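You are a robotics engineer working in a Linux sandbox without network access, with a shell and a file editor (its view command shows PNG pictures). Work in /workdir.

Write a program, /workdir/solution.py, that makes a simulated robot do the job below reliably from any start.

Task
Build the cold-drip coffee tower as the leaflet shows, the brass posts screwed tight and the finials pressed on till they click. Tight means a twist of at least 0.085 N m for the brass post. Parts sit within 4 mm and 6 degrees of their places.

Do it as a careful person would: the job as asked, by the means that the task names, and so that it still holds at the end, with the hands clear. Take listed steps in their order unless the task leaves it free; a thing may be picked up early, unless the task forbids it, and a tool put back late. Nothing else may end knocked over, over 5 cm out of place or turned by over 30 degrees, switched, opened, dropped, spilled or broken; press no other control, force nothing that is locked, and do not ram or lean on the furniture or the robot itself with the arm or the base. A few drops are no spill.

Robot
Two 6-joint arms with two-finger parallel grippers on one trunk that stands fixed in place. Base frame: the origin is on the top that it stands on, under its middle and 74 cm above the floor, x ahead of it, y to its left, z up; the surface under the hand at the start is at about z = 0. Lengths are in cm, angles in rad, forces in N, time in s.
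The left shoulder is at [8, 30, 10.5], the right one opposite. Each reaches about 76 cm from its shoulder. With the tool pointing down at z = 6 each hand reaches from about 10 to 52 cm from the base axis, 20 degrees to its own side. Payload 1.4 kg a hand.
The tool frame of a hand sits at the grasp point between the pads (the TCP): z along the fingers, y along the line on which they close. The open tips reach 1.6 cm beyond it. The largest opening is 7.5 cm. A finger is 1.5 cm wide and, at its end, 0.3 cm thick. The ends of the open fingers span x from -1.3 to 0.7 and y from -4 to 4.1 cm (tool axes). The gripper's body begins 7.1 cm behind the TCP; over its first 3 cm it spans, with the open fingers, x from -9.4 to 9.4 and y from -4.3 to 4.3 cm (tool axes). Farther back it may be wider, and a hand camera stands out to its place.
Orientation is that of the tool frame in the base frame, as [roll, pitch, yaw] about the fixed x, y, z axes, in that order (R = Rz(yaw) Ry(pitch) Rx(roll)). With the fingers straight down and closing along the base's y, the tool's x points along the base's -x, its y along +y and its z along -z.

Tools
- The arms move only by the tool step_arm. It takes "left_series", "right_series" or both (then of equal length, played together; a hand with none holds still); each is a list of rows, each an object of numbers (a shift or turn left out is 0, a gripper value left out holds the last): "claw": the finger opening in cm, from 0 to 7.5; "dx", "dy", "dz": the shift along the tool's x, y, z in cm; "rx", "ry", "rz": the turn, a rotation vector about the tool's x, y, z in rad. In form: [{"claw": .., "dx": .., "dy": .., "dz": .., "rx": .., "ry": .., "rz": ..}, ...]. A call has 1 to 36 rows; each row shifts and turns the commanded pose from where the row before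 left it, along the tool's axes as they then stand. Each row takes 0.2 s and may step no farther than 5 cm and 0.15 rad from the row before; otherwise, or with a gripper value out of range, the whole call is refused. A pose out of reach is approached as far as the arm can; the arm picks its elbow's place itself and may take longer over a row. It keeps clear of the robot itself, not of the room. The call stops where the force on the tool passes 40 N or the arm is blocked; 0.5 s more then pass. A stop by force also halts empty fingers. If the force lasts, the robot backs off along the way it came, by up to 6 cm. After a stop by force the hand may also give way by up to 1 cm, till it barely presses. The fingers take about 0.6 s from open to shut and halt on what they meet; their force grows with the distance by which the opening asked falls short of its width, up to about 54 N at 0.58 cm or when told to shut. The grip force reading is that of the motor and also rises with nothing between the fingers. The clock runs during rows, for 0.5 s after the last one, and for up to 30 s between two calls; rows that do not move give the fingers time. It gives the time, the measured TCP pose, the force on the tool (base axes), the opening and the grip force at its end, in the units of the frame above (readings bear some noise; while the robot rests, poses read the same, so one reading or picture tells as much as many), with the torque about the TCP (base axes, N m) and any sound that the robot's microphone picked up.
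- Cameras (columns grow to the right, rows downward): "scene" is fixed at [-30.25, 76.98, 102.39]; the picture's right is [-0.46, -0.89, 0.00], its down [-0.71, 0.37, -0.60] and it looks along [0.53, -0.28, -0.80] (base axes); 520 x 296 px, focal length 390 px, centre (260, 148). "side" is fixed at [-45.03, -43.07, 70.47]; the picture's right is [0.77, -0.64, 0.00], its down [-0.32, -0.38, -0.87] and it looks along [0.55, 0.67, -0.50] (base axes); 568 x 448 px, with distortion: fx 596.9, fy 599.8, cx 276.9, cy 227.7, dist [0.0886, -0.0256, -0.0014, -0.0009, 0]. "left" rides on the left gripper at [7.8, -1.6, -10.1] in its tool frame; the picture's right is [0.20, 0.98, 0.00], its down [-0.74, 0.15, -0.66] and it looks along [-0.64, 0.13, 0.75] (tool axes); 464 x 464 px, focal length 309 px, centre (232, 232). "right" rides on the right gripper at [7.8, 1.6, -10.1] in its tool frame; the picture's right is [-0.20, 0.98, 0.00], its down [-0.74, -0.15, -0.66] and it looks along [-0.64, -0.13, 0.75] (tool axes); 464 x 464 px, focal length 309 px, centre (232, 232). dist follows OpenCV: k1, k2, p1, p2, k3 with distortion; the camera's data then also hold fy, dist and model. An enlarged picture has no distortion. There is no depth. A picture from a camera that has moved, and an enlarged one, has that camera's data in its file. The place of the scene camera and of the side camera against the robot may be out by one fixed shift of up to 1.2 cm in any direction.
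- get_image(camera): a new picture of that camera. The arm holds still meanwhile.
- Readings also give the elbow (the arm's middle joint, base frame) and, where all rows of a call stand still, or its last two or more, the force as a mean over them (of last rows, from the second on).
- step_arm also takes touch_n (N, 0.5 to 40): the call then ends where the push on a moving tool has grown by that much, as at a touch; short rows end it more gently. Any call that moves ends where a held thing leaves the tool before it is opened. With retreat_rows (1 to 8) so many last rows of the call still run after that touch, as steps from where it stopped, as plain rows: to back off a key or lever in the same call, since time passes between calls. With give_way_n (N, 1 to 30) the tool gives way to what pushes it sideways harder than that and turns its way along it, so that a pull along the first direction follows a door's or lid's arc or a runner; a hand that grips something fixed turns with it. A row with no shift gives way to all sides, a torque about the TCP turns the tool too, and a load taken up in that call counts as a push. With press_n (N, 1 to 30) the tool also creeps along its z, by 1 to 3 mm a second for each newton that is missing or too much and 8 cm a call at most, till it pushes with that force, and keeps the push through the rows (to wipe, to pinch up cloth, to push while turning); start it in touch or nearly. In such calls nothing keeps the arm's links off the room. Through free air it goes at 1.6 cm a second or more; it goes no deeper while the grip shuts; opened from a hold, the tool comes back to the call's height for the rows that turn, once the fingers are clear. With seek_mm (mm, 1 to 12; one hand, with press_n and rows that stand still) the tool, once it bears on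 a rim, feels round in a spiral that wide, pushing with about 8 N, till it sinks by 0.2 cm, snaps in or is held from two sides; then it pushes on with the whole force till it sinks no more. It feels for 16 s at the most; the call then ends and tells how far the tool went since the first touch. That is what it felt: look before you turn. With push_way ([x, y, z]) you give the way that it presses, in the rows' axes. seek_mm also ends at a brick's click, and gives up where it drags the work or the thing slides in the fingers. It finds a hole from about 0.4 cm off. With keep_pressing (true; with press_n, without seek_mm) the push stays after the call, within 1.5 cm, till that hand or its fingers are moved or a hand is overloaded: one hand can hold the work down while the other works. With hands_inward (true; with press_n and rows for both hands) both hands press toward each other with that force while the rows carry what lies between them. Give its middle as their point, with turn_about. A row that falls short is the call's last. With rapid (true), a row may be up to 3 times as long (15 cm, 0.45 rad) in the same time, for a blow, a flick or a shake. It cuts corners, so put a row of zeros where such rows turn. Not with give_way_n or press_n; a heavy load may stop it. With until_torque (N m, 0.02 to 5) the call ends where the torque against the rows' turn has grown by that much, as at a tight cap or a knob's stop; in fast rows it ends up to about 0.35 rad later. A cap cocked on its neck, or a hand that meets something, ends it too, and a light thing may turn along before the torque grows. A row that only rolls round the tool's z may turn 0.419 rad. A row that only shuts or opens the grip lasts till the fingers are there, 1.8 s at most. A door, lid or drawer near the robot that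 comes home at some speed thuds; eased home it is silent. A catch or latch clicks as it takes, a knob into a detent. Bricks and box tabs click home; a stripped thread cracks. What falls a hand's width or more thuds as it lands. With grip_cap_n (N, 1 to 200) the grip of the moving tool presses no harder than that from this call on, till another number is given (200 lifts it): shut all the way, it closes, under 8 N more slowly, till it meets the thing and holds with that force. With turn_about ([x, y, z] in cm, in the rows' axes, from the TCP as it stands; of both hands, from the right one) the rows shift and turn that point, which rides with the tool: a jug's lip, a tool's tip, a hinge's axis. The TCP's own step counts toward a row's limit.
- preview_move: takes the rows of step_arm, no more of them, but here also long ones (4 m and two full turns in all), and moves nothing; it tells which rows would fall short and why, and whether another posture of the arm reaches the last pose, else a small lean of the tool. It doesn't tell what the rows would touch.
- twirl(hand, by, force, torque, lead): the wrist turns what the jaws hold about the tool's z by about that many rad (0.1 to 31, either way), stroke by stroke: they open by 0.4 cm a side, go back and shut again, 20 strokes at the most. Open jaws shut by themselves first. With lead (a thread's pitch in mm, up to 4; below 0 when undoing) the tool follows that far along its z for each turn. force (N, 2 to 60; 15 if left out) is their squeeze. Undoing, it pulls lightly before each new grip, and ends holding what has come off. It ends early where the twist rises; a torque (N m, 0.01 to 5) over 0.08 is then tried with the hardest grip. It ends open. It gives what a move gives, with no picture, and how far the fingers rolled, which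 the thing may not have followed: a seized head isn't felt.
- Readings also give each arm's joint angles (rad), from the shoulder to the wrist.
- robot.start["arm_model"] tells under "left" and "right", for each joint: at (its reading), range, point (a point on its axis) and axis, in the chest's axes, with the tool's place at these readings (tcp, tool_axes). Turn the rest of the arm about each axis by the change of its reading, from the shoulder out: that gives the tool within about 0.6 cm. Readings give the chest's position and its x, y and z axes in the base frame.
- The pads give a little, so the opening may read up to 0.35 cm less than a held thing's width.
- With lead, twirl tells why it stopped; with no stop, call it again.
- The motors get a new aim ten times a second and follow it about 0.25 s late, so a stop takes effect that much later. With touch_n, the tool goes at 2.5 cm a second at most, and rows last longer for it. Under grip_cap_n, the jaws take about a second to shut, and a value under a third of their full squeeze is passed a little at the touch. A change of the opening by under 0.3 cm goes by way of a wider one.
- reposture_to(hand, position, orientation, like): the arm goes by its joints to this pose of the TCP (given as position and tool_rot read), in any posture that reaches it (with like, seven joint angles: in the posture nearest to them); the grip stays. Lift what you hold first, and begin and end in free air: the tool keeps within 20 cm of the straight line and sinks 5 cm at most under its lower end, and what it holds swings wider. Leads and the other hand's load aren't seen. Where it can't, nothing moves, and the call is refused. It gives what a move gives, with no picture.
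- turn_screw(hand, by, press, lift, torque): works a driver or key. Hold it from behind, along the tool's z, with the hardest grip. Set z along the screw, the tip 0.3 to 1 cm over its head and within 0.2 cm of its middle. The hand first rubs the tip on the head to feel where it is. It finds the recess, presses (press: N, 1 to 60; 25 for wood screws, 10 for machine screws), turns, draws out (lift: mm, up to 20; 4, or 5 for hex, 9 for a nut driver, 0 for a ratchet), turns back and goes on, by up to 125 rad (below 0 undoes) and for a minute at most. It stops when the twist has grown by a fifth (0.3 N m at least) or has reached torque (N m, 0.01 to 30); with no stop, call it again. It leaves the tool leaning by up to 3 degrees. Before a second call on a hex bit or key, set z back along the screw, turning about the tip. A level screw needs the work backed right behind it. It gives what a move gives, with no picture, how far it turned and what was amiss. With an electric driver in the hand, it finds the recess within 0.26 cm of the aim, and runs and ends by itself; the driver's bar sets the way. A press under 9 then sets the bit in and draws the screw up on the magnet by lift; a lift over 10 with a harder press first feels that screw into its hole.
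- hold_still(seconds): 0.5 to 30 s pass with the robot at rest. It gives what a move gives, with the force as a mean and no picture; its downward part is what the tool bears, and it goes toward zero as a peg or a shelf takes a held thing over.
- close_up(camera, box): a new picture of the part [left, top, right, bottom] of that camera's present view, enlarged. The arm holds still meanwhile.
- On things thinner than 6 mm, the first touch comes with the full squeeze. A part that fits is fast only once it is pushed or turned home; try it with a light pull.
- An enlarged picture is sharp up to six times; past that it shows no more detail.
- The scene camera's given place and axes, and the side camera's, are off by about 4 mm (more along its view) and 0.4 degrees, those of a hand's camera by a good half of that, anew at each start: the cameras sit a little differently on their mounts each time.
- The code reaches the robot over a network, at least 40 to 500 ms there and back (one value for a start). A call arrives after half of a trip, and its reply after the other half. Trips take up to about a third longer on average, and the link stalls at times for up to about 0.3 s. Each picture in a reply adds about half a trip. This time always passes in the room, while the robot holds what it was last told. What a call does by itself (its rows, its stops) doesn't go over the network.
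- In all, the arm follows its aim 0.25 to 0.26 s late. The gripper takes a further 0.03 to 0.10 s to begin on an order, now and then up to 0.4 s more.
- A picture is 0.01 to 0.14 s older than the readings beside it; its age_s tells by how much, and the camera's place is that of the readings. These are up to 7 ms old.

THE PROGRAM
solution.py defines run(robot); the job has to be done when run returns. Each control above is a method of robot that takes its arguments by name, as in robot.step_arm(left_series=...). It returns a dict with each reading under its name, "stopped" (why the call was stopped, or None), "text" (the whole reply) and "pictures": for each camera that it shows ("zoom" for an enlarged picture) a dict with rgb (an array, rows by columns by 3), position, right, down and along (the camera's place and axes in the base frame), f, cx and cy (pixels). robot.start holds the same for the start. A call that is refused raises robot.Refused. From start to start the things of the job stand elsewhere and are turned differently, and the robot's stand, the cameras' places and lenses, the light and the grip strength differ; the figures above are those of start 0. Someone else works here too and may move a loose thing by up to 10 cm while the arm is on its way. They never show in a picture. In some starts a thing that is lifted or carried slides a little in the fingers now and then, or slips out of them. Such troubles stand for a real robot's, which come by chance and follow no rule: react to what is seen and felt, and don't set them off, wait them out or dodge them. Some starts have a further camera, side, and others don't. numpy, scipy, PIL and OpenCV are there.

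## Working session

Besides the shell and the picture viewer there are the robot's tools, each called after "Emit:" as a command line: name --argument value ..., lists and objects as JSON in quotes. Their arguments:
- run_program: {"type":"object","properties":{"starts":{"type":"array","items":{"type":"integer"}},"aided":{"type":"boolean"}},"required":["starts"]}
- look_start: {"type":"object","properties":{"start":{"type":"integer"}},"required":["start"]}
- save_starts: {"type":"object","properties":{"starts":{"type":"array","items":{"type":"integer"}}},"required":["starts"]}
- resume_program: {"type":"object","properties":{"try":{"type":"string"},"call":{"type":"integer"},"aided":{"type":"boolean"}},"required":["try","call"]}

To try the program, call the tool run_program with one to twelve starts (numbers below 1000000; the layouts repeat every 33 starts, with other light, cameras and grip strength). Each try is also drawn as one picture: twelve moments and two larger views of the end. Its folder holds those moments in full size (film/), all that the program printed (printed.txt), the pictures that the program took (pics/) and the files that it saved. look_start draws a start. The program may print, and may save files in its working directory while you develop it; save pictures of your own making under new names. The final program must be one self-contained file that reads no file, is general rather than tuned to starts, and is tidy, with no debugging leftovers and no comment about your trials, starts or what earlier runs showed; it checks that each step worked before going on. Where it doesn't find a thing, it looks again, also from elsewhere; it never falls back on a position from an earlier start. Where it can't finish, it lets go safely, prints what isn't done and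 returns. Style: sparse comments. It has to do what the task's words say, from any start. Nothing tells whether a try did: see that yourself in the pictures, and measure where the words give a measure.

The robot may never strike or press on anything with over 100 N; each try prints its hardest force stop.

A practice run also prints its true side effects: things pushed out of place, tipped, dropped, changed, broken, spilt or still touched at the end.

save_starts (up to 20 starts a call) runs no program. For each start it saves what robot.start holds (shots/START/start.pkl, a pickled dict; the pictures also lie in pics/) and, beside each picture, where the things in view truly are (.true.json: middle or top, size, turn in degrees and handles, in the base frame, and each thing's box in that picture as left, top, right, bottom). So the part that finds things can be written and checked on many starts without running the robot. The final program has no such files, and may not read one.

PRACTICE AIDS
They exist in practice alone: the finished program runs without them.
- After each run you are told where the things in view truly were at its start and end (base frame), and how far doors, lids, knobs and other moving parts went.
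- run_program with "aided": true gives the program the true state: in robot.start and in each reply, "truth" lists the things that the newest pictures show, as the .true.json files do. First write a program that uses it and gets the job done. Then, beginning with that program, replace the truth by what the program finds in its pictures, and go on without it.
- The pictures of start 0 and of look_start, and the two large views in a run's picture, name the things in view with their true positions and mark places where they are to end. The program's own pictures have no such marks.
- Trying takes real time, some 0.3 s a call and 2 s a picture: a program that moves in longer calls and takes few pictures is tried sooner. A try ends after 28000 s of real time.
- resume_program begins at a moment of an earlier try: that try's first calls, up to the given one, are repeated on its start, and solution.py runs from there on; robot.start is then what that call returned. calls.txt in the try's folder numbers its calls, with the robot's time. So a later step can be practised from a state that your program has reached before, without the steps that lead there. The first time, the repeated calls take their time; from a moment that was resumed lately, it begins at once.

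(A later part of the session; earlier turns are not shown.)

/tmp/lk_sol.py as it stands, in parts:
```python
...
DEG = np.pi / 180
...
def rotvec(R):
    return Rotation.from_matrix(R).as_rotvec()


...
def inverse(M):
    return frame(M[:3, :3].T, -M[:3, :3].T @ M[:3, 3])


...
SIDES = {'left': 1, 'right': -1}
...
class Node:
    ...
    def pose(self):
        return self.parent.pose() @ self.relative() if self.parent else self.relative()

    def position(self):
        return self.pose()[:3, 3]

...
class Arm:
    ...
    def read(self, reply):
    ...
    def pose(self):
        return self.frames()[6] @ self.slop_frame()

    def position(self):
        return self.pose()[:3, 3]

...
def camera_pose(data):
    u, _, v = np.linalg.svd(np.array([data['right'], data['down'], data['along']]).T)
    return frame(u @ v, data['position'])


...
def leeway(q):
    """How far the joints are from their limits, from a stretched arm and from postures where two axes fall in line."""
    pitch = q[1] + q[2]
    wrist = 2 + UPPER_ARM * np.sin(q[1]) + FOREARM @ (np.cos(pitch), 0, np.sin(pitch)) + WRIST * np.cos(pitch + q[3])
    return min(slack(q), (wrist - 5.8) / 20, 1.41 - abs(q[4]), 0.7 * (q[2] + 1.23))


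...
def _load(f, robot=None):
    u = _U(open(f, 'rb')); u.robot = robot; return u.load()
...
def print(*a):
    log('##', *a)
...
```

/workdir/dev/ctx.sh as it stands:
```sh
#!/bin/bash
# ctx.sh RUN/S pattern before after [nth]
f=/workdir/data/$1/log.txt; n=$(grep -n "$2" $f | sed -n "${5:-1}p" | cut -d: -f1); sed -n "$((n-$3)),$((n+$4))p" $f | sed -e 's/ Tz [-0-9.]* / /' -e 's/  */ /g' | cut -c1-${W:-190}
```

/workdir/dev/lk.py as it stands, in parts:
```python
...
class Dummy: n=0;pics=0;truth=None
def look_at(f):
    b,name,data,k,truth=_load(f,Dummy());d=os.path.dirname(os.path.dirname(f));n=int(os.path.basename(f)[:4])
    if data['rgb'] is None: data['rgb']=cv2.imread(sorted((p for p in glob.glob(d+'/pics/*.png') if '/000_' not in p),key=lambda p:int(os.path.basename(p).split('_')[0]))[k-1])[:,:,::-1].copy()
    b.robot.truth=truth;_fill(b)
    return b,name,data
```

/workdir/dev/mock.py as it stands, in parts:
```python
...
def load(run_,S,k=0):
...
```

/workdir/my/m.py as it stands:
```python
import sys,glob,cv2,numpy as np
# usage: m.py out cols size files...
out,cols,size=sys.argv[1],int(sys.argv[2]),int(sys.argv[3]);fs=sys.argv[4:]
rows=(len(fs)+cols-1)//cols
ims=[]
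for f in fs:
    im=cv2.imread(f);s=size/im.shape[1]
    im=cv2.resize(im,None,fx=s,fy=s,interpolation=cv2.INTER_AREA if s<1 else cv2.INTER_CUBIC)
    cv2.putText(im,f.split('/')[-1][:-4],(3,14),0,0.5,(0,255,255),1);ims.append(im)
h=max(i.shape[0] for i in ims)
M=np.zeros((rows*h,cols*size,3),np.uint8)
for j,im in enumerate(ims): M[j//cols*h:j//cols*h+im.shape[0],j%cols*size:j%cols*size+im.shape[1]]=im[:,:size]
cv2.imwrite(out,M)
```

```bash
cd /workdir; python my/m.py my/a.jpg 3 520 data/027/34/views/{0321,0328,0335,0333}.jpg data/027/40/views/{0479,0482}.jpg; grep -n "finia" data/027/40/log.txt | head -30 | cut -c1-260
```

```text
3:   8 look scene f871 cpu5.1 REJECTED MISSING wide filter finial
4:   9 look left f309 cpu0.9 baseL:0.96/8 deckL:0.87/40 deckL:0.89/40 finiaL:0.87/100 brassL:0.81/39 brassL:0.82/79 brassL:0.84/85 blackL:0.92/100 blackL:0.88/100 blackL:0.91/92 MISSING wide filter finial
5:   10 look right f309 cpu0.0 REJECTED MISSING wide filter finial
11:   14 look right f309 cpu1.4 baseL:0.85/92 deckL:0.68/100 deckL:0.69/64 collaL:0.84/27 lidL:0.82/54 beakeL:0.69/70 narroL:0.50/100 spreaL:0.75/100 filteL:0.79/100 finiaL:0.62/100 brassL:0.56/100 brassL:0.94/26 blackL:0.75/85 blackL:0.67/50 blackL:0.76/44 va
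14:   16 look left f309 cpu0.5 baseL:0.83/31 deckL:0.94/72 deckL:0.86/42 finiaL:0.87/100 finiaL:0.89/100 brassL:0.75/33 brassL:0.81/67 brassL:0.84/72 blackL:0.82/100 blackL:0.73/57 blackL:0.85/59 valveL:0.78/50 MISSING wide
17:   18 look right f309 cpu1.0 baseL:0.85/45 collaL:0.79/79 lidL:0.80/100 beakeL:0.70/59 narroL:0.65/100 spreaL:0.80/37 filteL:0.76/100 finiaL:0.84/100 brassL:0.72/100 brassL:0.63/61 blackL:0.64/100 blackL:0.63/61 
20:   20 look left f309 cpu0.3 baseL:0.89/74 collaL:0.74/71 beakeL:0.86/16 narroL:0.83/43 wideL:0.81/100 finiaL:0.90/81 
23:   22 look right f309 cpu0.2 finiaL:0.61/100 
27:SURVEY 24 t 45.1 pics 15 cpu 14 Part(base [36.66 37.11  0.  ] tilt 0.1) Part(deck [44.77 55.62  1.4 ] tilt 0.1) Part(deck [44.5  72.63  1.39] tilt 0.2) Part(collar [46.98 22.6   0.  ] tilt 0.4) Part(lid [32.77 -3.32 -0.02] tilt 0.1) Part(beaker [39.51 14.12
148:   109 look left f309 cpu0.2 baseB:0.91/50 deckL:0.91/76 deckL:0.86/44 finiaL:0.91/100 brassB:0.88/100 brassB:0.80/100 blackL:0.99/45 
179:   140 look left f309 cpu0.4 baseB:0.88/54 deckL:0.90/70 deckL:0.81/24 finiaL:0.93/100 brassB:0.90/100 brassB:0.81/100 blackL:1.00/22 
252:   196 look left f309 cpu0.4 baseB:0.88/85 deckL:0.91/51 collaL:0.80/66 wideL:0.59/6 finiaL:0.90/88 brassB:0.88/44 brassB:0.95/15 brassB:0.88/100 blackL:0.87/100 blackL:0.88/36 
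473:   337 look left f309 cpu0.2 deckL:0.90/94 finiaL:0.88/100 blackL:0.84/77 blackL:0.87/100 blackL:0.88/71 valveL:0.80/19 
475:   339 look left f309 cpu0.2 deckL:0.91/87 finiaL:0.86/88 blackL:0.87/97 blackL:0.88/87 blackL:0.93/39 
512:   362 look left f309 cpu0.2 deckL:0.92/100 finiaL:0.88/100 blackL:0.84/81 blackL:0.85/90 valveL:0.86/76 
514:   364 look left f309 cpu0.2 deckL:0.92/100 finiaL:0.91/100 blackL:0.87/100 blackL:0.80/94 valveL:0.87/71 
647:STEP 13 finial call 452 t 892.9 cpu 75
648: > carry Place(finial [11.19 40.34  0.  ]) Place(finial [42.16 37.06 22.43])
649: > plan Place(finial [11.19 40.34  0.  ]) Place(finial [42.16 37.06 22.43])
650: < plan [St(l finial h78 lean34 cost2.7 at [15.31 68.3   0.  ]) .. St(l finial h-0 lean34 cost1.7 at [42.16 37.06 22.43])]  cpu1.3
651: > take St(l finial h78 lean34 cost2.7 at [15.31 68.3   0.  ])
654:   455 look left f309 cpu0.2 finiaL:0.86/100 valveL:0.85/100 
656:   457 look left f309 cpu0.2 finiaL:0.87/100 valveL:0.83/100 
660: > set_down St(l finial h-0 lean34 cost1.6 at [42.16 37.06 22.43])
662:   462 look left f309 cpu0.3 deckB:0.95/43 finiaH:0.92/63 blackB:0.84/30 
666:   465 look left f772 cpu0.3 deckB:0.86/18 finiaH:0.87/68 blackB:0.66/15 
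669:   467 look left f772 cpu0.2 deckB:0.86/18 finiaH:0.88/67 blackB:0.65/15 
683:STEP 14 finial call 476 t 931.3 cpu 78
684: > carry Place(finial [11.19 40.34  0.  ]) Place(finial [33.97 41.95 22.41])
685: > plan Place(finial [11.19 40.34  0.  ]) Place(finial [33.97 41.95 22.41])
```

View /workdir/my/a.jpg

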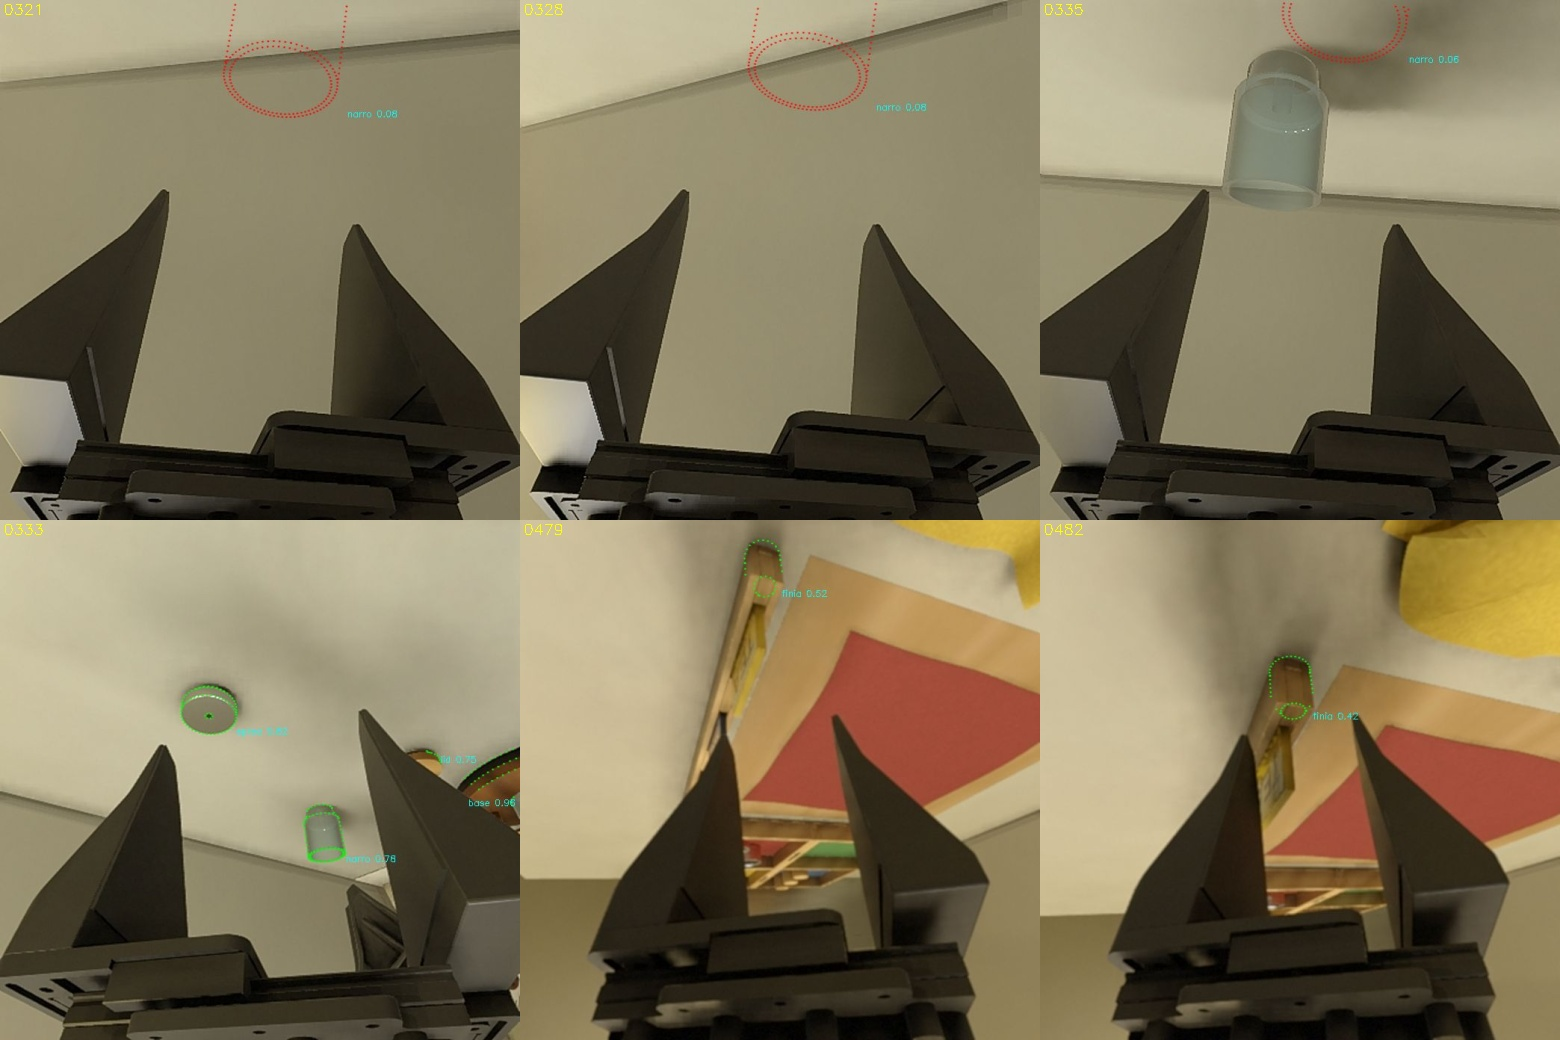

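```bash
cd /workdir; export OMP_NUM_THREADS=1; cat > my/t1.py <<'E'
exec(open('/workdir/dev/lk.py').read())
for n in (321,324,326,328,331,333,335,337,340,342,345):
    b,name,data=look_at('data/027/34/looks/%04d.pkl'%n)
    p=[p for p in b.parts if p.kind=='narrow'][0]
    print(n,name,p.state,p.position(),[t['centre'] for t in b.robot.truth if 'narrow' in t['name']], 'cam',b.cameras[name].position(),np.array(data['position']),b.cameras[name].pose()[:3,2],np.array(data['along']))
E
python my/t1.py;  W=220 dev/ctx.sh 027/34 "STEP 6" -62 110
```

```text
321 left loose [56.81  0.28  0.02] [[56.7, 0.0, 3.3]] cam [44.37  5.57 16.07] [45.29  6.97 16.12] [ 0.92 -0.37 -0.14] [ 0.89 -0.39 -0.24]
324 left missing [56.81  0.28  0.02] [[56.7, 0.0, 3.3]] cam [24.86 21.21 26.73] [25.98 22.62 27.17] [ 0.84 -0.43 -0.34] [ 0.78 -0.44 -0.44]
326 right loose [56.81  0.29  0.01] [[56.7, 0.0, 3.3]] cam [ 31.88 -29.23  22.38] [ 30.89 -28.8   22.57] [ 0.64  0.71 -0.3 ] [ 0.68  0.67 -0.29]
328 left loose [56.78  0.29  0.02] [[56.7, 0.0, 3.3]] cam [45.88  7.83 15.59] [46.74  8.93 15.81] [ 0.82 -0.56 -0.1 ] [ 0.79 -0.58 -0.19]
331 right missing [56.78  0.29  0.02] [[56.7, 0.0, 3.3]] cam [ 20.45 -12.44  24.9 ] [ 19.9  -11.22  25.16] [ 0.95  0.14 -0.3 ] [ 0.96  0.08 -0.28]
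333 right loose [56.81  0.29  0.01] [[56.7, 0.0, 3.3]] cam [ 28.61 -32.74  23.6 ] [ 27.54 -32.3   23.76] [ 0.64  0.52 -0.57] [ 0.69  0.47 -0.56]
335 left loose [56.83  0.28  0.01] [[56.7, 0.0, 3.3]] cam [43.57  1.23 16.4 ] [44.28  2.49 16.29] [ 1.   -0.08 -0.03] [ 0.99 -0.11 -0.12]
337 left loose [56.83  0.28  0.01] [[56.7, 0.0, 3.3]] cam [44.23  5.63 16.09] [45.1   7.07 16.28] [ 0.92 -0.36 -0.15] [ 0.89 -0.38 -0.24]
340 right missing [56.83  0.28  0.01] [[56.7, 0.0, 3.3]] cam [ 32.3  -27.03  24.88] [ 31.1  -26.63  25.05] [ 0.49  0.64 -0.59] [ 0.54  0.61 -0.58]
342 left loose [56.85  0.32  0.01] [[56.7, 0.0, 3.3]] cam [21.4   1.98 24.06] [22.25  3.85 24.28] [ 0.83  0.45 -0.33] [ 0.81  0.45 -0.37]
345 left loose [56.81  0.28  0.02] [[56.7, 0.0, 3.3]] cam [43.5   1.5  15.46] [44.34  2.98 15.55] [ 0.99 -0.06 -0.11] [ 0.98 -0.08 -0.2 ]dev/ctx.sh: line 3: n--62: arithmetic syntax error in expression (error token is "62")
```

```bash
cd /workdir; export OMP_NUM_THREADS=1; W=220 dev/ctx.sh 027/34 "  346 t705" 0 50; python my/m.py my/a.jpg 3 520 data/027/34/views/{0337,0345}.jpg $(ls data/027/34/views/*.jpg | awk -F/ '$5>"0346"' | head -7); cat > my/t1.py <<'E'
exec(open('/workdir/dev/lk.py').read())
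M=pickle.load(open('data/027/34/moves.pkl','rb'))
for m in M:
    if 319<m['n']<362: print(m['n'],m['side'][0],'q',m['q'],'goal-q',100*(m['path'][-1]-m['q']),'exp-read',(m['expected']-m['reading'])[:3,3],'lee %.2f'%leeway(m['q']))
E
python my/t1.py
```

```text
 346 t705 step l n3 [56.25, 1.8, 13.8] F [-5.0, 4.4, -1.5] w 7.24 0.1 
## the narrow is not where it was; trying again
 > peek 
 347 t708 step r n9 [36.82, -12.44, 18.04] F [0.1, -1.2, 0.1] w 7.52 0.1 
 348 look right f309 cpu0.7 baseB:0.92/52 deckB:0.93/27 collaB:0.79/25 lidL:0.89/100 beakeB:0.90/21 spreaL:0.77/31 finiaL:0.93/100 brassB:0.82/40 brassB:0.93/56 
 > peek None 60 [ 0.7 0.52 -0.49]
 349 t711 step l n9 [40.41, 22.38, 20.46] F [4.0, -1.6, 2.5] w 7.24 0.0 
 350 look left f309 cpu0.2 deckB:0.96/34 collaB:0.98/5 narroL:0.76/100 brassB:0.77/17 
 > carry Place(narrow [56.8 0.28 0.02]) Place(narrow [36.26 17.02 11.09])
 > plan Place(narrow [56.8 0.28 0.02]) Place(narrow [36.26 17.02 11.09])
 < plan [St(l narrow h12 lean56 cost1.7 at [56.8 0.28 0.02]) .. St(l narrow h-41 lean56 cost0.6 at [36.26 17.02 11.09])] cpu0.3
 > take St(l narrow h12 lean56 cost1.7 at [56.8 0.28 0.02])
 351 t714 step r n9 [32.35, -30.03, 28.81] F [-0.3, 1.1, -2.0] w 7.52 0.2 
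 352 t716 step l n9 claw 7.2 [56.95, 0.99, 13.44] F [0.2, 0.5, 1.5] w 7.24 0.1 
 353 look left f309 cpu0.1 narroL:0.80/43 
 354 t719 step l n7 [56.93, 0.83, 8.21] F [1.9, -1.8, 2.1] w 7.24 0.0 
 355 look left f309 cpu0.2 narroL:0.58/82 
 356 t721 step l n6 [56.94, 0.88, 4.06] F [-0.2, 0.8, 1.1] w 7.24 0.0 
 357 t723 step l n1 claw 0.0 {'grip_cap_n': 25} [57.08, 0.84, 4.05] F [2.0, -3.7, 3.1] w 4.71 23.0 
 358 t725 step l n7 [57.27, 1.08, 13.1] F [2.4, -3.3, 1.0] w 4.71 22.7 
 > set_down St(l narrow h-17 lean57 cost0.9 at [36.26 17.02 11.09])
 359 t728 step l n9 [36.32, 18.32, 18.74] F [-0.1, -0.4, -3.1] w 4.71 22.6 
 360 look left f309 cpu0.5 narroH:0.72/81 brassB:0.69/9 brassB:0.58/17 deckB:0.19/44 brassB:0.38/11 
 held est-true [-0.22 0.01 0.2 ] tilt est 1.2 true 2 true [35.9, 17.3, 18.3]
 > find_tower left
 361 look left f309 cpu0.5 deckB:0.68/38 narroH:0.66/80 brassB:0.82/11 brassB:0.25/9 
 held est-true [-0.62 0.11 -0.28] tilt est 0.7 true 1 true [36.1, 17.2, 19.0]
 > peek None 60
 362 t732 step l n13 [25.76, 27.07, 17.86] F [2.8, 0.6, 0.7] w 4.71 22.7 
 363 look left f309 cpu0.3 baseB:0.45/67 narroH:0.78/78 filteL:0.78/100 blackL:0.51/19 deckB:0.06/5 brassB:0.27/15 
 held est-true [-0.27 -0.17 0.05] tilt est 27.5 true 28 true [25.4, 27.3, 16.4]
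 364 look left f309 cpu0.3 baseB:0.45/67 narroH:0.78/78 filteL:0.77/100 blackL:0.45/18 deckB:0.03/6 brassB:0.23/15 
 held est-true [-0.28 -0.18 0.06] tilt est 27.5 true 28 true [25.4, 27.3, 16.4]
## the tower is not where it was; trying again
 > set_down St(l narrow h-51 lean56 cost0.6 at [35.53 17.2 11.05])
 365 t735 step l n9 [35.84, 18.01, 19.58] F [2.3, 1.0, 1.6] w 4.71 22.5 
 366 look left f309 cpu0.2 deckB:0.90/41 narroH:0.78/87 spreaL:0.80/100 brassB:0.64/16 brassB:0.83/17 
 held est-true [-0.73 0.25 -0.07] tilt est 1.1 true 1 true [35.7, 17.2, 19.1]
 367 t737 step l n4 [36.34, 17.72, 17.89] F [2.6, 0.8, 1.1] w 4.71 22.6 
 368 t739 step l n5 [36.35, 17.93, 16.79] F [2.3, 0.1, 0.9] w 4.71 23.0 
 369 look left f677 cpu0.6 narroH:0.61/66 brassB:0.75/22 deckB:0.22/36 brassB:0.15/6 brassB:0.21/29 
 held est-true [-0.41 0.16 -0.07] tilt est 0.2 true 1 true [36.0, 17.0, 16.3]
 < line_up None off [-0.04 -0.05 1.87] h 1.87 tilt 0.2 cpu0.6
 370 t741 step l n4 [36.37, 17.84, 16.38] F [2.9, 0.9, 0.9] w 4.71 23.6 
 371 t742 step l n4 [36.53, 17.91, 16.15] F [2.0, -1.0, 1.2] w 4.71 22.9 
 372 t744 step l n5 [36.55, 17.9, 15.85] F [3.4, 0.1, 1.2] w 4.71 22.9 
 373 t745 step l n5 [36.5, 17.93, 15.45] F [1.6, -0.8, 1.5] w 4.71 22.3 
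 374 t747 step l n5 [36.5, 17.84, 15.1] F [-1.8, 0.4, -1.3] w 4.71 23.1 
 375 t748 step l n4 [36.47, 17.82, 14.79] F [2.7, -0.4, 1.5] w 4.71 23.0 
 < lower off [ 0.33 0.01 -0.03] h -0.03 tilt 0.8 cpu0.0
 376 t749 step l n1 claw 6.4 [36.44, 17.82, 14.74] F [2.6, 0.1, 1.3] w 6.42 0.0 
320 l q [-0.5   0.97 -1.11  1.08 -0.03  0.04] goal-q [-0.4  -0.61  0.08 -1.37  0.21  0.44] exp-read [ 0.21 -0.2   0.47] lee 0.09
322 l q [-0.5   0.83 -0.86  0.93 -0.03  0.04] goal-q [-0.35  0.07  0.55 -2.01  0.13 -0.36] exp-read [ 0.29 -0.22 -0.  ] lee 0.26
323 l q [-0.38  0.05 -0.13  1.26 -0.13  0.24] goal-q [-0.06  0.25 -1.43  1.57  0.08  0.39] exp-read [-0.09  0.11  0.23] lee 0.28
325 r q [ 0.18  0.04  0.02  1.08  0.38 -0.64] goal-q [-0.58  0.14  0.01 -0.08  0.09 -0.65] exp-read [ 0.06 -0.12 -0.05] lee 0.46
327 l q [-0.47  0.95 -1.04  1.03 -0.2   0.22] goal-q [ 0.31 -1.47  1.77 -2.08 -0.06 -0.  ] exp-read [ 0.16 -0.09  0.41] lee 0.13
329 l q [-0.47  1.   -1.18  1.1  -0.2   0.22] goal-q [ 0.29 -0.11 -0.15  1.42 -0.11 -0.21] exp-read [-0.26  0.14 -0.05] lee 0.03
330 r q [ 0.72 -0.1   0.06  1.06 -0.24  0.45] goal-q [-0.37 -0.49  0.64 -0.13 -0.62  0.94] exp-read [-0.01 -0.15 -0.05] lee 0.47
332 r q [ 0.12  0.05  0.04  1.26  0.15 -0.63] goal-q [-0.24  0.07  0.35  0.96  0.13 -1.17] exp-read [-0.26 -0.2  -0.13] lee 0.28
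334 l q [-0.57  0.86 -0.91  0.91  0.23 -0.22] goal-q [ 0.35  0.51  0.82  2.3   0.25 -0.39] exp-read [-0.46  0.38 -0.85] lee 0.22
336 l q [-0.5   0.97 -1.11  1.09 -0.02  0.04] goal-q [-0.21 -0.55 -0.89 -1.78 -1.06  0.57] exp-read [ 0.37 -0.35  0.82] lee 0.09
338 l q [-0.5   0.83 -0.86  0.95 -0.02  0.04] goal-q [-0.25  0.08  0.14 -2.85  0.1  -0.19] exp-read [ 0.54 -0.29  0.24] lee 0.26
339 r q [ 0.34  0.22 -0.19  1.35  0.14 -0.66] goal-q [-0.23 -0.16  0.71 -0.1  -0.08  0.22] exp-read [-0.12 -0.04 -0.14] lee 0.19
341 l q [-0.78  0.23 -0.26  1.47  0.46 -1.04] goal-q [ 0.53 -0.89 -0.27 -0.35 -0.11 -0.34] exp-read [0.11 0.03 0.34] lee 0.06
343 r q [-0.01 -0.2  -0.2   1.4   0.01 -0.01] goal-q [ 0.52  0.07  0.1   0.38 -0.51  0.65] exp-read [-0.08  0.01 -0.08] lee 0.14
344 l q [-0.56  0.97 -1.09  1.07  0.23 -0.24] goal-q [-0.42 -0.47 -0.71 -1.39 -0.25  1.1 ] exp-read [ 0.27 -0.3   0.62] lee 0.09
346 l q [-0.57  0.84 -0.87  0.92  0.25 -0.22] goal-q [-0.09  1.13 -0.31 -0.12  0.26 -0.37] exp-read [ 0.03 -0.19 -0.5 ] lee 0.25
347 r q [ 0.47  0.06  0.    1.04  0.17 -0.29] goal-q [-0.07  0.07 -0.43  0.07 -0.37  0.18] exp-read [0.06 0.03 0.1 ] lee 0.49
349 l q [-0.21  0.16 -0.23  1.25 -0.06  0.13] goal-q [-0.14  0.36 -0.93  1.24 -0.25  0.16] exp-read [-0.1   0.02  0.11] lee 0.28
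351 r q [-0.   -0.2  -0.19  1.39  0.01 -0.  ] goal-q [ 0.42  0.46 -0.85  0.99 -0.63  0.26] exp-read [-0.08 -0.04  0.03] lee 0.14
352 l q [-0.66  0.91 -0.92  0.91  0.66 -0.55] goal-q [ 0.09  0.21  1.14 -0.47  0.74 -0.4 ] exp-read [-0.06  0.05 -0.44] lee 0.21
354 l q [-0.67  0.87 -0.63  0.66  0.67 -0.56] goal-q [ 0.32  0.89 -1.31  0.97 -0.11  0.11] exp-read [ 0.05  0.01 -0.15] lee 0.42
356 l q [-0.66  0.89 -0.5   0.52  0.67 -0.56] goal-q [ 0.26  0.31 -0.59  0.54 -0.3   0.27] exp-read [ 0.04  0.03 -0.03] lee 0.51
358 l q [-0.66  0.92 -0.92  0.9   0.67 -0.55] goal-q [-0.28 -0.88  1.19 -0.59  0.05 -0.25] exp-read [-0.07  0.    0.16] lee 0.21
359 l q [-0.4  -0.38  0.51  0.59  0.06 -0.04] goal-q [-0.07 -0.31 -1.09 -1.51 -0.58  0.89] exp-read [ 0.4  -0.17  0.77] lee 0.85
```

View /workdir/my/a.jpg

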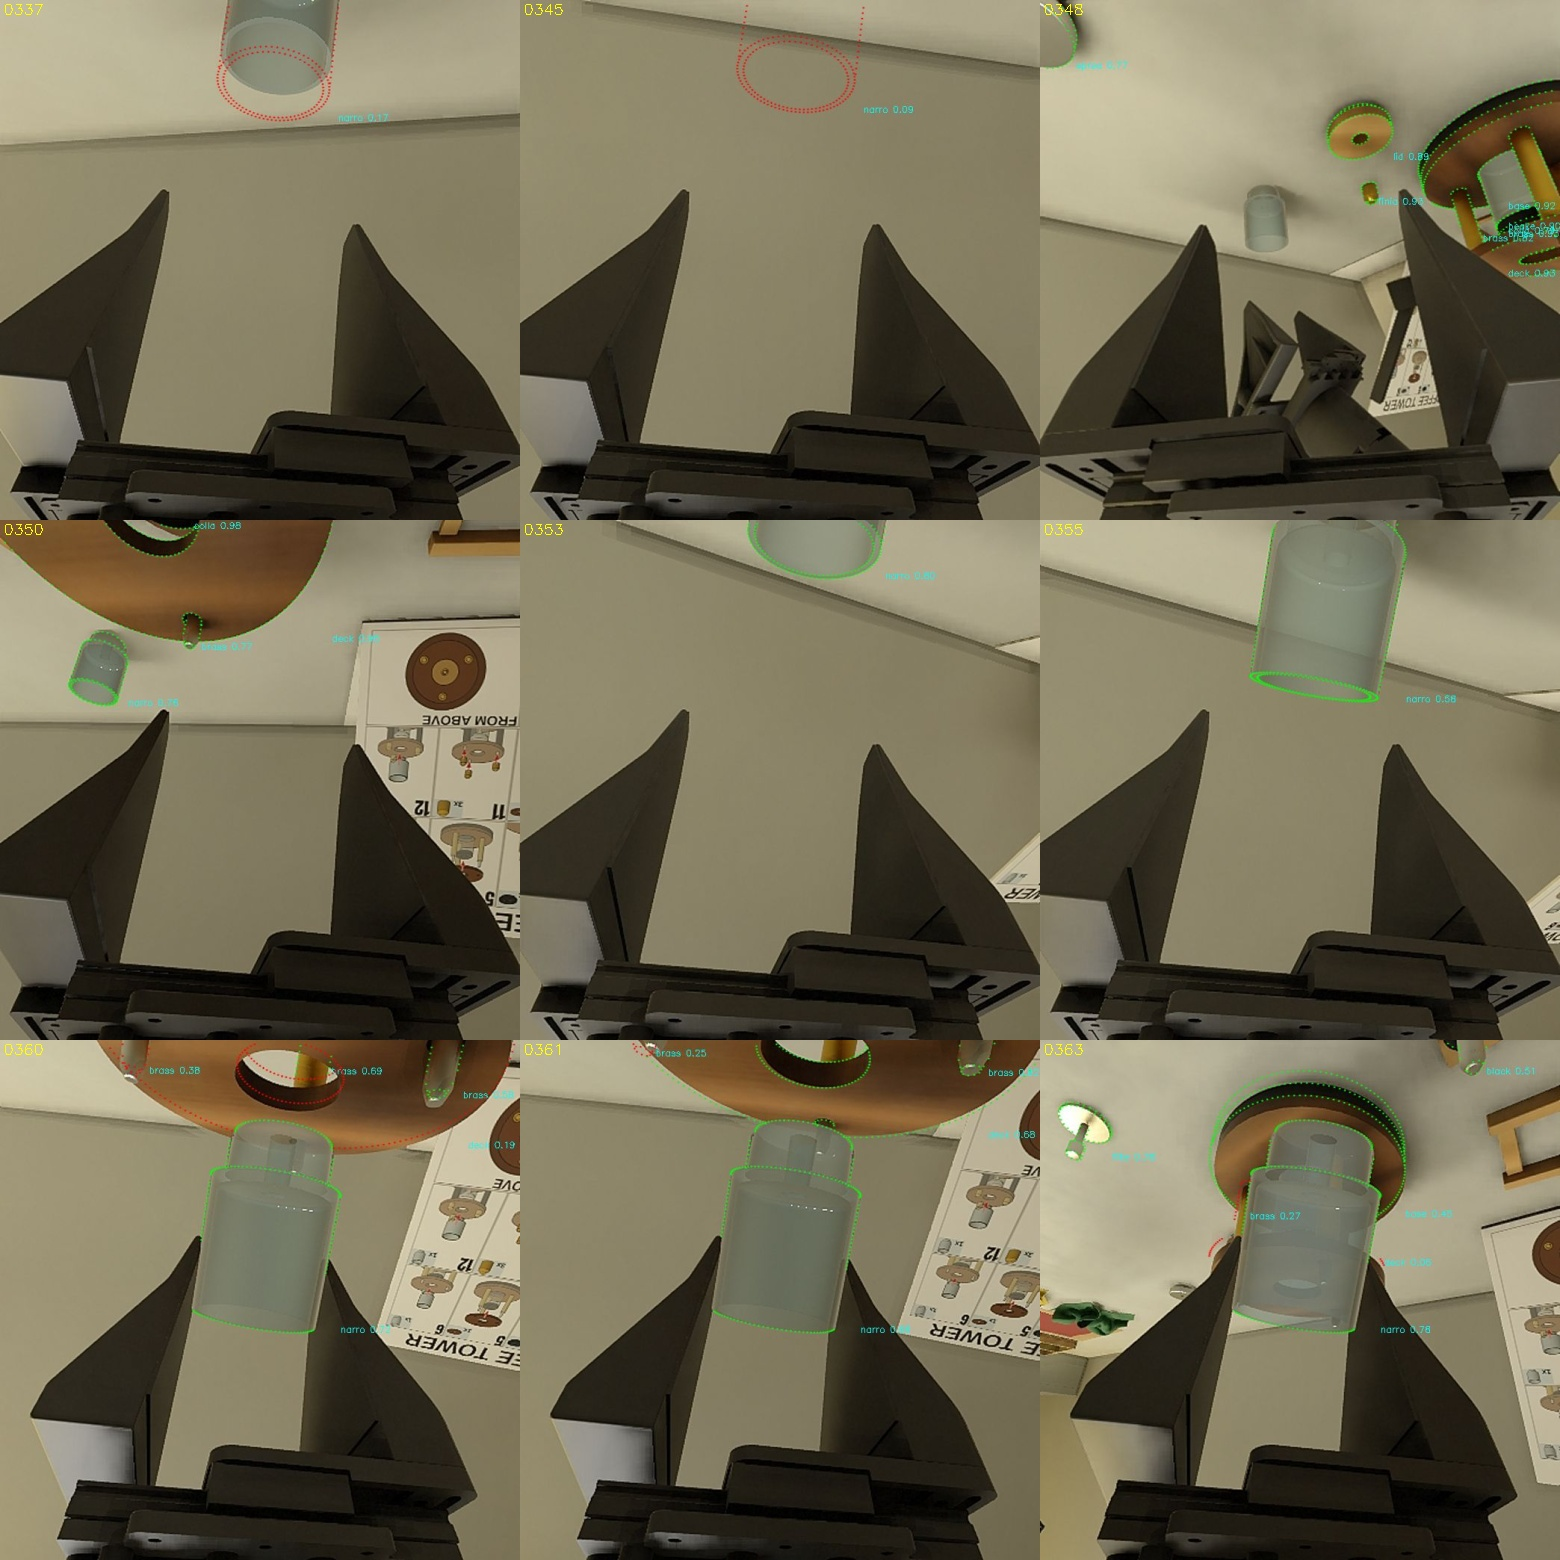

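```bash
cd /workdir; export OMP_NUM_THREADS=1; cat > my/t1.py <<'E'
exec(open('/workdir/dev/lk.py').read())
for S in sys.argv[1:]:
    out=[];keys=None
    for f in sorted(glob.glob(f'data/027/{S}/looks/*.pkl')):
        b,name,data,k,truth=_load(f,Dummy())
        if name not in SIDES: continue
        keys=keys or [k for k in data if k!='rgb']
        D=inverse(b.arms[name].reading@b.cameras[name].local)@camera_pose(data)
        out.append((int(f[-8:-4]),norm(D[:3,3]),norm(rotvec(D[:3,:3]))/DEG,data.get('age_s',0)))
    o=np.array(out);print(S,len(o),'median',np.median(o[:,1:],0),'big',[(int(r[0]),round(r[1],2),round(r[2],1),r[3]) for r in o if r[1]>0.15 or r[2]>0.6])
print(keys)
E
python my/t1.py 34 25 33 36 40 | sed 's/np.float64//g' | cut -c1-900; ls data/027/34/pics | head -3; cat data/027/34/pics/$(ls data/027/34/pics | grep json | sed -n 30p)
```

```text
34 169 median [0.08 0.13 0.04] big [(361, (0.18), (0.9), (0.04)), (543, (0.18), (0.3), (0.037)), (547, (0.17), (0.2), (0.046)), (650, (0.17), (0.1), (0.053)), (652, (0.18), (0.1), (0.039))]
25 159 median [0.05 0.08 0.03] big []
33 180 median [0.08 0.13 0.11] big [(14, (0.18), (0.2), (0.121)), (47, (0.16), (0.3), (0.102)), (85, (0.21), (0.4), (0.104)), (89, (0.2), (0.3), (0.1)), (102, (0.16), (0.2), (0.095)), (104, (0.2), (0.1), (0.124)), (106, (0.18), (0.1), (0.104)), (170, (0.16), (0.4), (0.107)), (372, (0.16), (0.2), (0.095)), (374, (0.15), (0.1), (0.101)), (395, (0.16), (0.2), (0.12)), (397, (0.18), (0.2), (0.106)), (422, (0.18), (0.2), (0.097)), (439, (0.18), (0.3), (0.1)), (441, (0.15), (0.2), (0.093)), (467, (0.27), (0.3), (0.123)), (524, (0.18), (0.4), (0.109)), (531, (0.16), (0.3), (0.095)), (591, (0.19), (0.2), (0.105)), (593, (0.16), (0.2), (0.124))]
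36 125 median [0.08 0.16 0.04] big [(30, (0.16), (0.6), (0.045)), (149, (0.16), (0.5), (0.039)), (373, (0.16), (0.5), (0.037)), (389, (0.17), (0.4), (0.04)), (428, (0.2), (0.4), (0.024)), (454, (0.16), (0.1), (0.022)), (498, (0.2), (0.6), (0.047)), (499, (0.22), (0.7), (0.035)), (504, (0.18), (0.1), (0.043)), (505, (0.17), (0.1), (0.029)), (510, (0.15), (0.4), (0.04)), (520, (0.15), (0.2), (0.038))]
40 158 median [0.07 0.15 0.03] big [(142, (0.2), (0.2), (0.037)), (221, (0.16), (0.5), (0.023)), (241, (0.23), (0.1), (0.029)), (362, (0.16), (0.3), (0.027)), (529, (0.16), (0.6), (0.023)), (568, (0.2), (0.4), (0.038)), (610, (0.16), (0.4), (0.032))]
['position', 'right', 'down', 'along', 'f', 'cx', 'cy', 'age_s']
000_left.json
000_left.png
000_right.json
{"position": [31.63, 19.78, 24.52], "right": [0.1278, 0.9908, -0.0453], "down": [0.5343, -0.0303, 0.8447], "along": [0.8356, -0.1321, -0.5333], "f": 309.4, "cx": 232.0, "cy": 232.0, "age_s": 0.042}
```

```bash
cd /workdir; W=200 dev/ctx.sh 027/34 "left arm was stopped" 8 26; echo; W=200 dev/ctx.sh 027/25 "left arm was stopped" 6 8
```

```text
 < plan [St(l finial h96 lean10 cost2.4 at [11.87 39.67 0. ]) .. St(l finial h-53 lean10 cost2.5 at [21.2 2.4 0. ])] cpu3.0
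 > take St(l finial h96 lean10 cost2.4 at [11.87 39.67 0. ])
 595 t1082 step l n16 claw 4.2 [13.15, 37.62, 11.76] F [2.4, 0.1, 0.8] w 4.14 0.1 
 596 look left f309 cpu0.1 finiaL:0.80/100 
 597 t1084 step l n7 [13.22, 37.77, 5.11] F [1.0, -1.0, 1.3] w 4.14 0.0 
 598 look left f309 cpu0.1 finiaL:0.85/100 
 599 t1085 step l n5 [13.35, 37.88, 4.05] F [2.5, 0.5, 2.2] w 4.13 0.1 left hand out of reach, approached as far as the arm can: row 2 (row 2: the arm would meet the robot's body; short by 0.7 cm and 
 600 t1087 step l n6 [13.52, 37.87, 11.52] F [-1.2, -0.4, -3.0] w 4.18 0.1 
## the left arm was stopped: out of reach; trying again
 > carry Place(finial [11.95 39.68 0.03]) Place(finial [33.62 21.92 22.39])
 > plan Place(finial [11.95 39.68 0.03]) Place(finial [33.62 21.92 22.39])
 < plan [St(l finial h90 lean0 cost2.4 at [11.95 39.68 0.03]) .. St(l finial h-65 lean0 cost2.5 at [21.2 2.4 0. ])] cpu2.9
 > take St(l finial h90 lean0 cost2.4 at [11.95 39.68 0.03])
 601 t1092 step l n4 claw 4.2 [13.22, 37.69, 11.83] F [-1.1, -1.5, -2.1] w 4.18 0.1 
 602 look left f309 cpu0.1 finiaL:0.91/100 
 603 t1094 step l n7 [13.4, 37.81, 5.45] F [1.5, -0.4, 1.2] w 4.18 0.1 
 604 look left f309 cpu0.1 finiaL:0.94/100 
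 605 t1095 step l n5 [13.55, 38.01, 3.36] F [0.2, 0.8, 2.6] w 4.18 0.2 left hand out of reach, approached as far as the arm can: row 3 (row 3: the arm would meet the robot's body; short by 0.5 cm and 
 606 t1097 step l n7 [13.65, 37.85, 11.86] F [-0.6, -1.5, -1.5] w 4.18 0.1 
## the left arm was stopped: out of reach; trying again
 > carry Place(finial [11.98 39.71 0.04]) Place(finial [33.62 21.92 22.39])
 > plan Place(finial [11.98 39.71 0.04]) Place(finial [33.62 21.92 22.39])
 < plan [St(l finial h6 lean0 cost3.2 at [11.98 39.71 0.04]) .. St(l finial h-77 lean0 cost2.6 at [21.2 2.4 0. ])] cpu2.9
 > take St(l finial h6 lean0 cost3.2 at [11.98 39.71 0.04])
 607 t1106 step l n26 claw 4.2 [12.82, 38.53, 11.77] F [-0.2, 1.3, 1.0] w 4.18 0.1 
 608 look left f309 cpu0.1 baseB:0.92/20 finiaL:0.68/100 
 609 t1108 step l n7 [12.68, 38.49, 5.4] F [0.6, -0.2, 2.1] w 4.18 0.1 
 610 look left f309 cpu0.1 finiaL:0.92/100 
 611 t1110 step l n5 [12.6, 38.5, 2.69] F [0.0, 1.2, 1.1] w 4.18 0.1 
 612 t1111 step l n1 claw 0.0 {'grip_cap_n': 200} [12.6, 38.52, 2.64] F [1.5, 1.5, 0.2] w 1.67 58.8 
 613 t1113 step l n7 [12.75, 38.45, 11.8] F [-2.1, 0.0, -1.9] w 1.67 59.2 
 > set_down St(l finial h-53 lean-0 cost2.7 at [21.2 2.4 0. ])
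 614 t1116 step r n12 [33.63, -22.69, 50.24] F [0.3, 1.0, -2.3] w 3.26 0.1 
 615 t1123 step l n31 [21.92, 4.9, 12.01] F [0.0, -1.5, 1.1] w 1.67 59.0 
 616 look left f309 cpu0.2 baseB:0.92/32 lidL:0.86/88 wideL:0.91/38 finiaH:0.82/61 brassB:0.88/9 

 < plan [St(l lid h-72 lean45 cost1.1 at [5.52 9.01 0. ]) .. St(l lid h-6 lean45 cost1.4 at [36.46 26.67 27.32])] cpu0.4
 > take St(l lid h-72 lean45 cost1.1 at [5.52 9.01 0. ])
 657 t1118 step l n17 claw 7.5 [6.98, 11.19, 11.04] F [-1.3, -0.8, 1.2] w 7.51 0.0 
 658 look left f309 cpu0.1 lidL:0.83/43 
 659 t1119 step l n8 [7.03, 10.93, 9.23] F [0.2, 0.1, 1.8] w 7.51 0.0 left hand out of reach, approached as far as the arm can: row 3 (row 3: the arm would meet the robot's body; short by 1.4 cm and 0
 660 t1120 step l n3 [6.98, 10.48, 11.13] F [-0.3, 0.3, -3.2] w 7.51 0.1 
## the left arm was stopped: out of reach; trying again
 > carry Place(lid [5.55 9.02 0. ]) Place(lid [36.46 26.67 27.32])
 > plan Place(lid [5.55 9.02 0. ]) Place(lid [36.46 26.67 27.32])
 < plan [St(l lid h-132 lean50 cost1.7 at [5.55 9.02 0. ]) .. St(l lid h-6 lean50 cost1.5 at [36.46 26.67 27.32])] cpu0.4
 > take St(l lid h-132 lean50 cost1.7 at [5.55 9.02 0. ])
 661 t1127 step l n27 claw 7.5 [6.67, 10.51, 11.47] F [1.1, -1.6, 0.9] w 7.51 0.2 
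 662 look left f309 cpu0.1 lidL:0.84/25 
 663 t1129 step l n8 [6.65, 10.35, 4.26] F [1.4, 0.9, 0.3] w 7.51 0.2 
 664 look left f309 cpu0.1 lidL:0.75/100 
```

```bash
cd /workdir; W=200 dev/ctx.sh 027/33 "slipped" 14 24; echo;  W=200 dev/ctx.sh 027/36 "slipped" 14 14
```

```text
 76 t165 step l n6 [41.99, 36.89, 10.58] F [0.1, 0.1, -0.8] w 3.28 0.0 
 77 t167 step l n6 [41.55, 35.53, 17.21] F [2.2, 0.2, 0.5] w 3.28 0.0 
 78 look left f309 cpu0.2 baseB:0.92/55 deckL:0.90/66 finiaL:0.88/33 finiaL:0.86/100 brassB:0.86/100 
STEP 1 brass call 78 t 166.8 cpu 13
 > carry Place(brass [19.14 50.08 0.79]) Place(brass [33.93 41.65 2.76])
 > plan Place(brass [19.14 50.08 0.79]) Place(brass [33.93 41.65 2.76])
 < plan [St(l brass h39 lean22 cost0.3 at [19.14 50.08 0.79]) .. St(l brass h24 lean22 cost0.4 at [33.93 41.65 2.76])] cpu1.3
 > take St(l brass h39 lean22 cost0.3 at [19.14 50.08 0.79])
 79 t171 step l n9 claw 4.1 [18.85, 49.68, 17.54] F [1.2, 0.5, 2.5] w 4.06 0.1 
 80 look left f309 cpu0.4 baseB:0.90/29 deckL:0.92/84 deckL:0.91/88 brassL:0.87/100 brassL:0.87/100 blackL:0.83/50 blackL:0.90/87 valveL:0.91/69 
 81 t174 step l n8 [18.86, 49.86, 9.13] F [0.3, 1.3, 2.4] w 4.06 0.1 
 82 t175 step l n1 claw 0.0 {'grip_cap_n': 200} [18.85, 49.89, 9.13] F [0.5, 0.3, 2.3] w 1.63 53.6 
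 83 t178 step l n7 [18.91, 49.8, 17.4] F [0.4, 0.3, 1.8] w 0.0 31.3 stopped in row 7 (left hand): the held thing left the tool; the commanded pose is now the measured one stopped in row 7 (left hand):
 > lose Part(brass [19.03 50.15 9.07] tilt 0.1)
## the brass slipped out of the fingers; trying again
 > peek 
 84 t181 step l n9 [33.01, 39.8, 16.51] F [-2.6, -0.1, -2.7] w 0.0 31.7 
 85 look left f309 cpu3.6 baseB:0.93/49 deckL:0.91/65 brassB:0.87/76 brassL:0.86/100 blackL:0.99/42 blackL:0.95/91 blackL:0.88/100 valveL:0.84/42 deckL:0.29/62 
 > peek None 60 [-0.25 0.67 -0.7 ]
 86 t188 step l n13 [25.32, 47.19, 13.93] F [1.4, 0.5, 1.3] w 0.0 32.5 
 87 look left f309 cpu0.4 baseB:0.88/83 deckL:0.89/80 finiaL:0.97/44 brassB:0.95/66 brassL:0.79/100 brassL:0.89/66 deckL:0.31/71 
 > peek None 60 [ 0.57 0.47 -0.68]
 88 t192 step l n14 [30.51, 41.84, 17.96] F [0.9, 1.5, 0.0] w 0.0 32.7 
 89 look left f309 cpu0.3 baseB:0.97/13 deckL:0.88/100 deckL:0.91/100 brassL:0.66/100 brassL:0.77/100 blackL:0.96/49 blackL:0.91/100 blackL:0.89/100 valveL:0.86/65 
 > carry Place(brass [19.83 51.12 1.12]) Place(brass [33.89 41.65 2.77])
 > plan Place(brass [19.83 51.12 1.12]) Place(brass [33.89 41.65 2.77])
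 < plan [St(l brass h27 lean70 cost3.6 at [19.83 51.12 1.12]) tilt92 .. St(l brass h-90 lean70 cost7.1 at [21.2 7.2 0. ])] cpu0.3
 > take St(l brass h27 lean70 cost3.6 at [19.83 51.12 1.12]) tilt92
 90 t196 step l n12 claw 4.1 [24.92, 53.75, 13.41] F [-2.5, -3.2, -2.3] w 4.06 0.2 
 91 look left f309 cpu0.2 baseB:0.91/37 deckL:0.94/11 deckL:0.92/55 brassL:0.80/100 brassL:0.80/100 valveL:0.82/46 
 92 t199 step l n9 [25.41, 53.95, 4.52] F [-0.1, 0.0, 1.5] w 4.06 0.2 
 93 look left f309 cpu0.2 deckL:0.63/10 brassL:0.69/100 brassL:0.88/42 
 94 t201 step l n5 [25.23, 53.93, 2.43] F [-0.4, -0.8, 0.9] w 4.06 0.0 
 95 t202 step l n1 claw 0.0 {'grip_cap_n': 200} [25.22, 53.9, 2.41] F [3.9, 3.3, 4.2] w 1.6 54.0 
 96 t204 step l n8 [25.12, 54.02, 12.84] F [3.6, 2.4, 0.0] w 1.59 54.0 
 > set_down St(l brass h-90 lean70 cost7.1 at [21.2 7.2 0. ])
 97 t207 step r n11 [28.91, -16.87, 28.88] F [-0.9, 0.2, -0.8] w 7.48 0.1 
 98 t212 step l n23 [21.0, 8.82, 15.34] F [1.8, -0.2, 0.0] w 1.6 54.3 
 99 look left f309 cpu0.4 narroL:0.78/42 brassH:0.88/60 

 > carry Place(black [22.71 8.81 0.79]) Place(black [33.78 -8.17 12.62])
 > plan Place(black [22.71 8.81 0.79]) Place(black [33.78 -8.17 12.62])
 < plan [St(r black h71 lean28 cost0.7 at [22.71 8.81 0.79]) .. St(r black h30 lean28 cost0.5 at [33.78 -8.17 12.62])] cpu1.1
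 > take St(r black h71 lean28 cost0.7 at [22.71 8.81 0.79])
 390 t896 step r n16 claw 4.1 [21.09, 9.85, 19.14] F [-2.6, -4.1, -3.1] w 4.07 0.0 
 391 look right f309 cpu0.2 deckL:0.87/89 blackL:0.85/76 blackL:0.91/87 valveL:0.86/78 
 392 t899 step r n5 [21.28, 9.81, 16.12] F [1.8, 4.2, 2.0] w 4.07 0.1 
 393 look right f309 cpu0.2 deckL:0.89/78 blackL:0.87/93 blackL:0.90/78 valveL:0.85/67 
 394 t902 step r n7 [21.08, 9.7, 10.56] F [-0.3, 1.8, 1.9] w 4.07 0.0 
 395 t903 step r n1 claw 0.0 {'grip_cap_n': 200} [21.03, 9.74, 10.53] F [0.7, 1.0, 3.8] w 1.57 55.2 
 396 t905 step r n7 [21.37, 9.51, 19.11] F [-2.2, -3.9, -3.3] w 1.57 56.3 
 > set_down St(r black h30 lean28 cost0.5 at [33.77 -8.16 12.62])
 397 t908 step r n8 [32.73, -7.0, 27.76] F [-0.1, -0.4, 1.7] w 0.0 35.8 stopped in row 8 (right hand): the held thing left the tool; the commanded pose is now the measured one stopped in row 8 (right 
 > lose Part(black [33.78 -7.58 18.47] tilt 0.4)
## the black slipped out of the fingers; trying again
 > peek 
 398 t910 step r n6 [22.01, -8.37, 20.08] F [2.3, 1.5, 2.1] w 0.0 36.2 
 399 look right f309 cpu4.2 baseB:0.89/73 deckB:0.91/37 deckL:0.90/49 beakeB:0.97/7 narroB:0.88/15 wideL:0.70/59 brassB:0.77/64 brassB:0.49/25 
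 > peek None 60 [ 0.61 0.3 -0.73]
 400 t919 step r n13 [25.45, -9.13, 14.91] F [1.0, 1.9, 2.0] w 0.0 36.6 
 401 look right f309 cpu0.3 baseB:0.85/14 deckB:0.92/26 deckL:0.90/100 beakeB:0.96/5 narroB:0.92/7 finiaL:0.91/100 brassB:0.56/33 blackL:0.94/35 blackL:0.98/24 
 > carry Place(black [31.47 3.29 0.87]) Place(black [33.77 -8.16 12.62])
 > plan Place(black [31.47 3.29 0.87]) Place(black [33.77 -8.16 12.62])
 < plan [St(r black h-31 lean122 cost7.9 at [31.47 3.29 0.87]) tilt90 .. St(r black h0 lean122 cost4.2 at [6.1 7.2 0.84]) tilt90] cpu2.2
 > take St(r black h-31 lean122 cost7.9 at [31.47 3.29 0.87]) tilt90
 402 t927 step r n22 claw 4.1 [35.5, 2.05, 12.12] F [-0.1, -1.0, 2.1] w 4.12 0.2 
 403 look right f309 cpu0.4 baseB:0.87/50 deckB:0.90/23 collaB:0.81/50 beakeB:0.94/35 narroB:0.62/24 brassB:0.89/35 brassB:0.90/66 brassB:0.78/79 blackL:0.82/53 
 404 t931 step r n8 [35.67, 1.79, 5.37] F [-0.3, 0.2, 1.0] w 4.12 0.1 
 405 look right f309 cpu0.3 baseB:0.89/42 collaB:0.85/20 beakeB:0.91/27 brassB:0.92/44 brassB:0.76/47 blackL:0.73/100 
```

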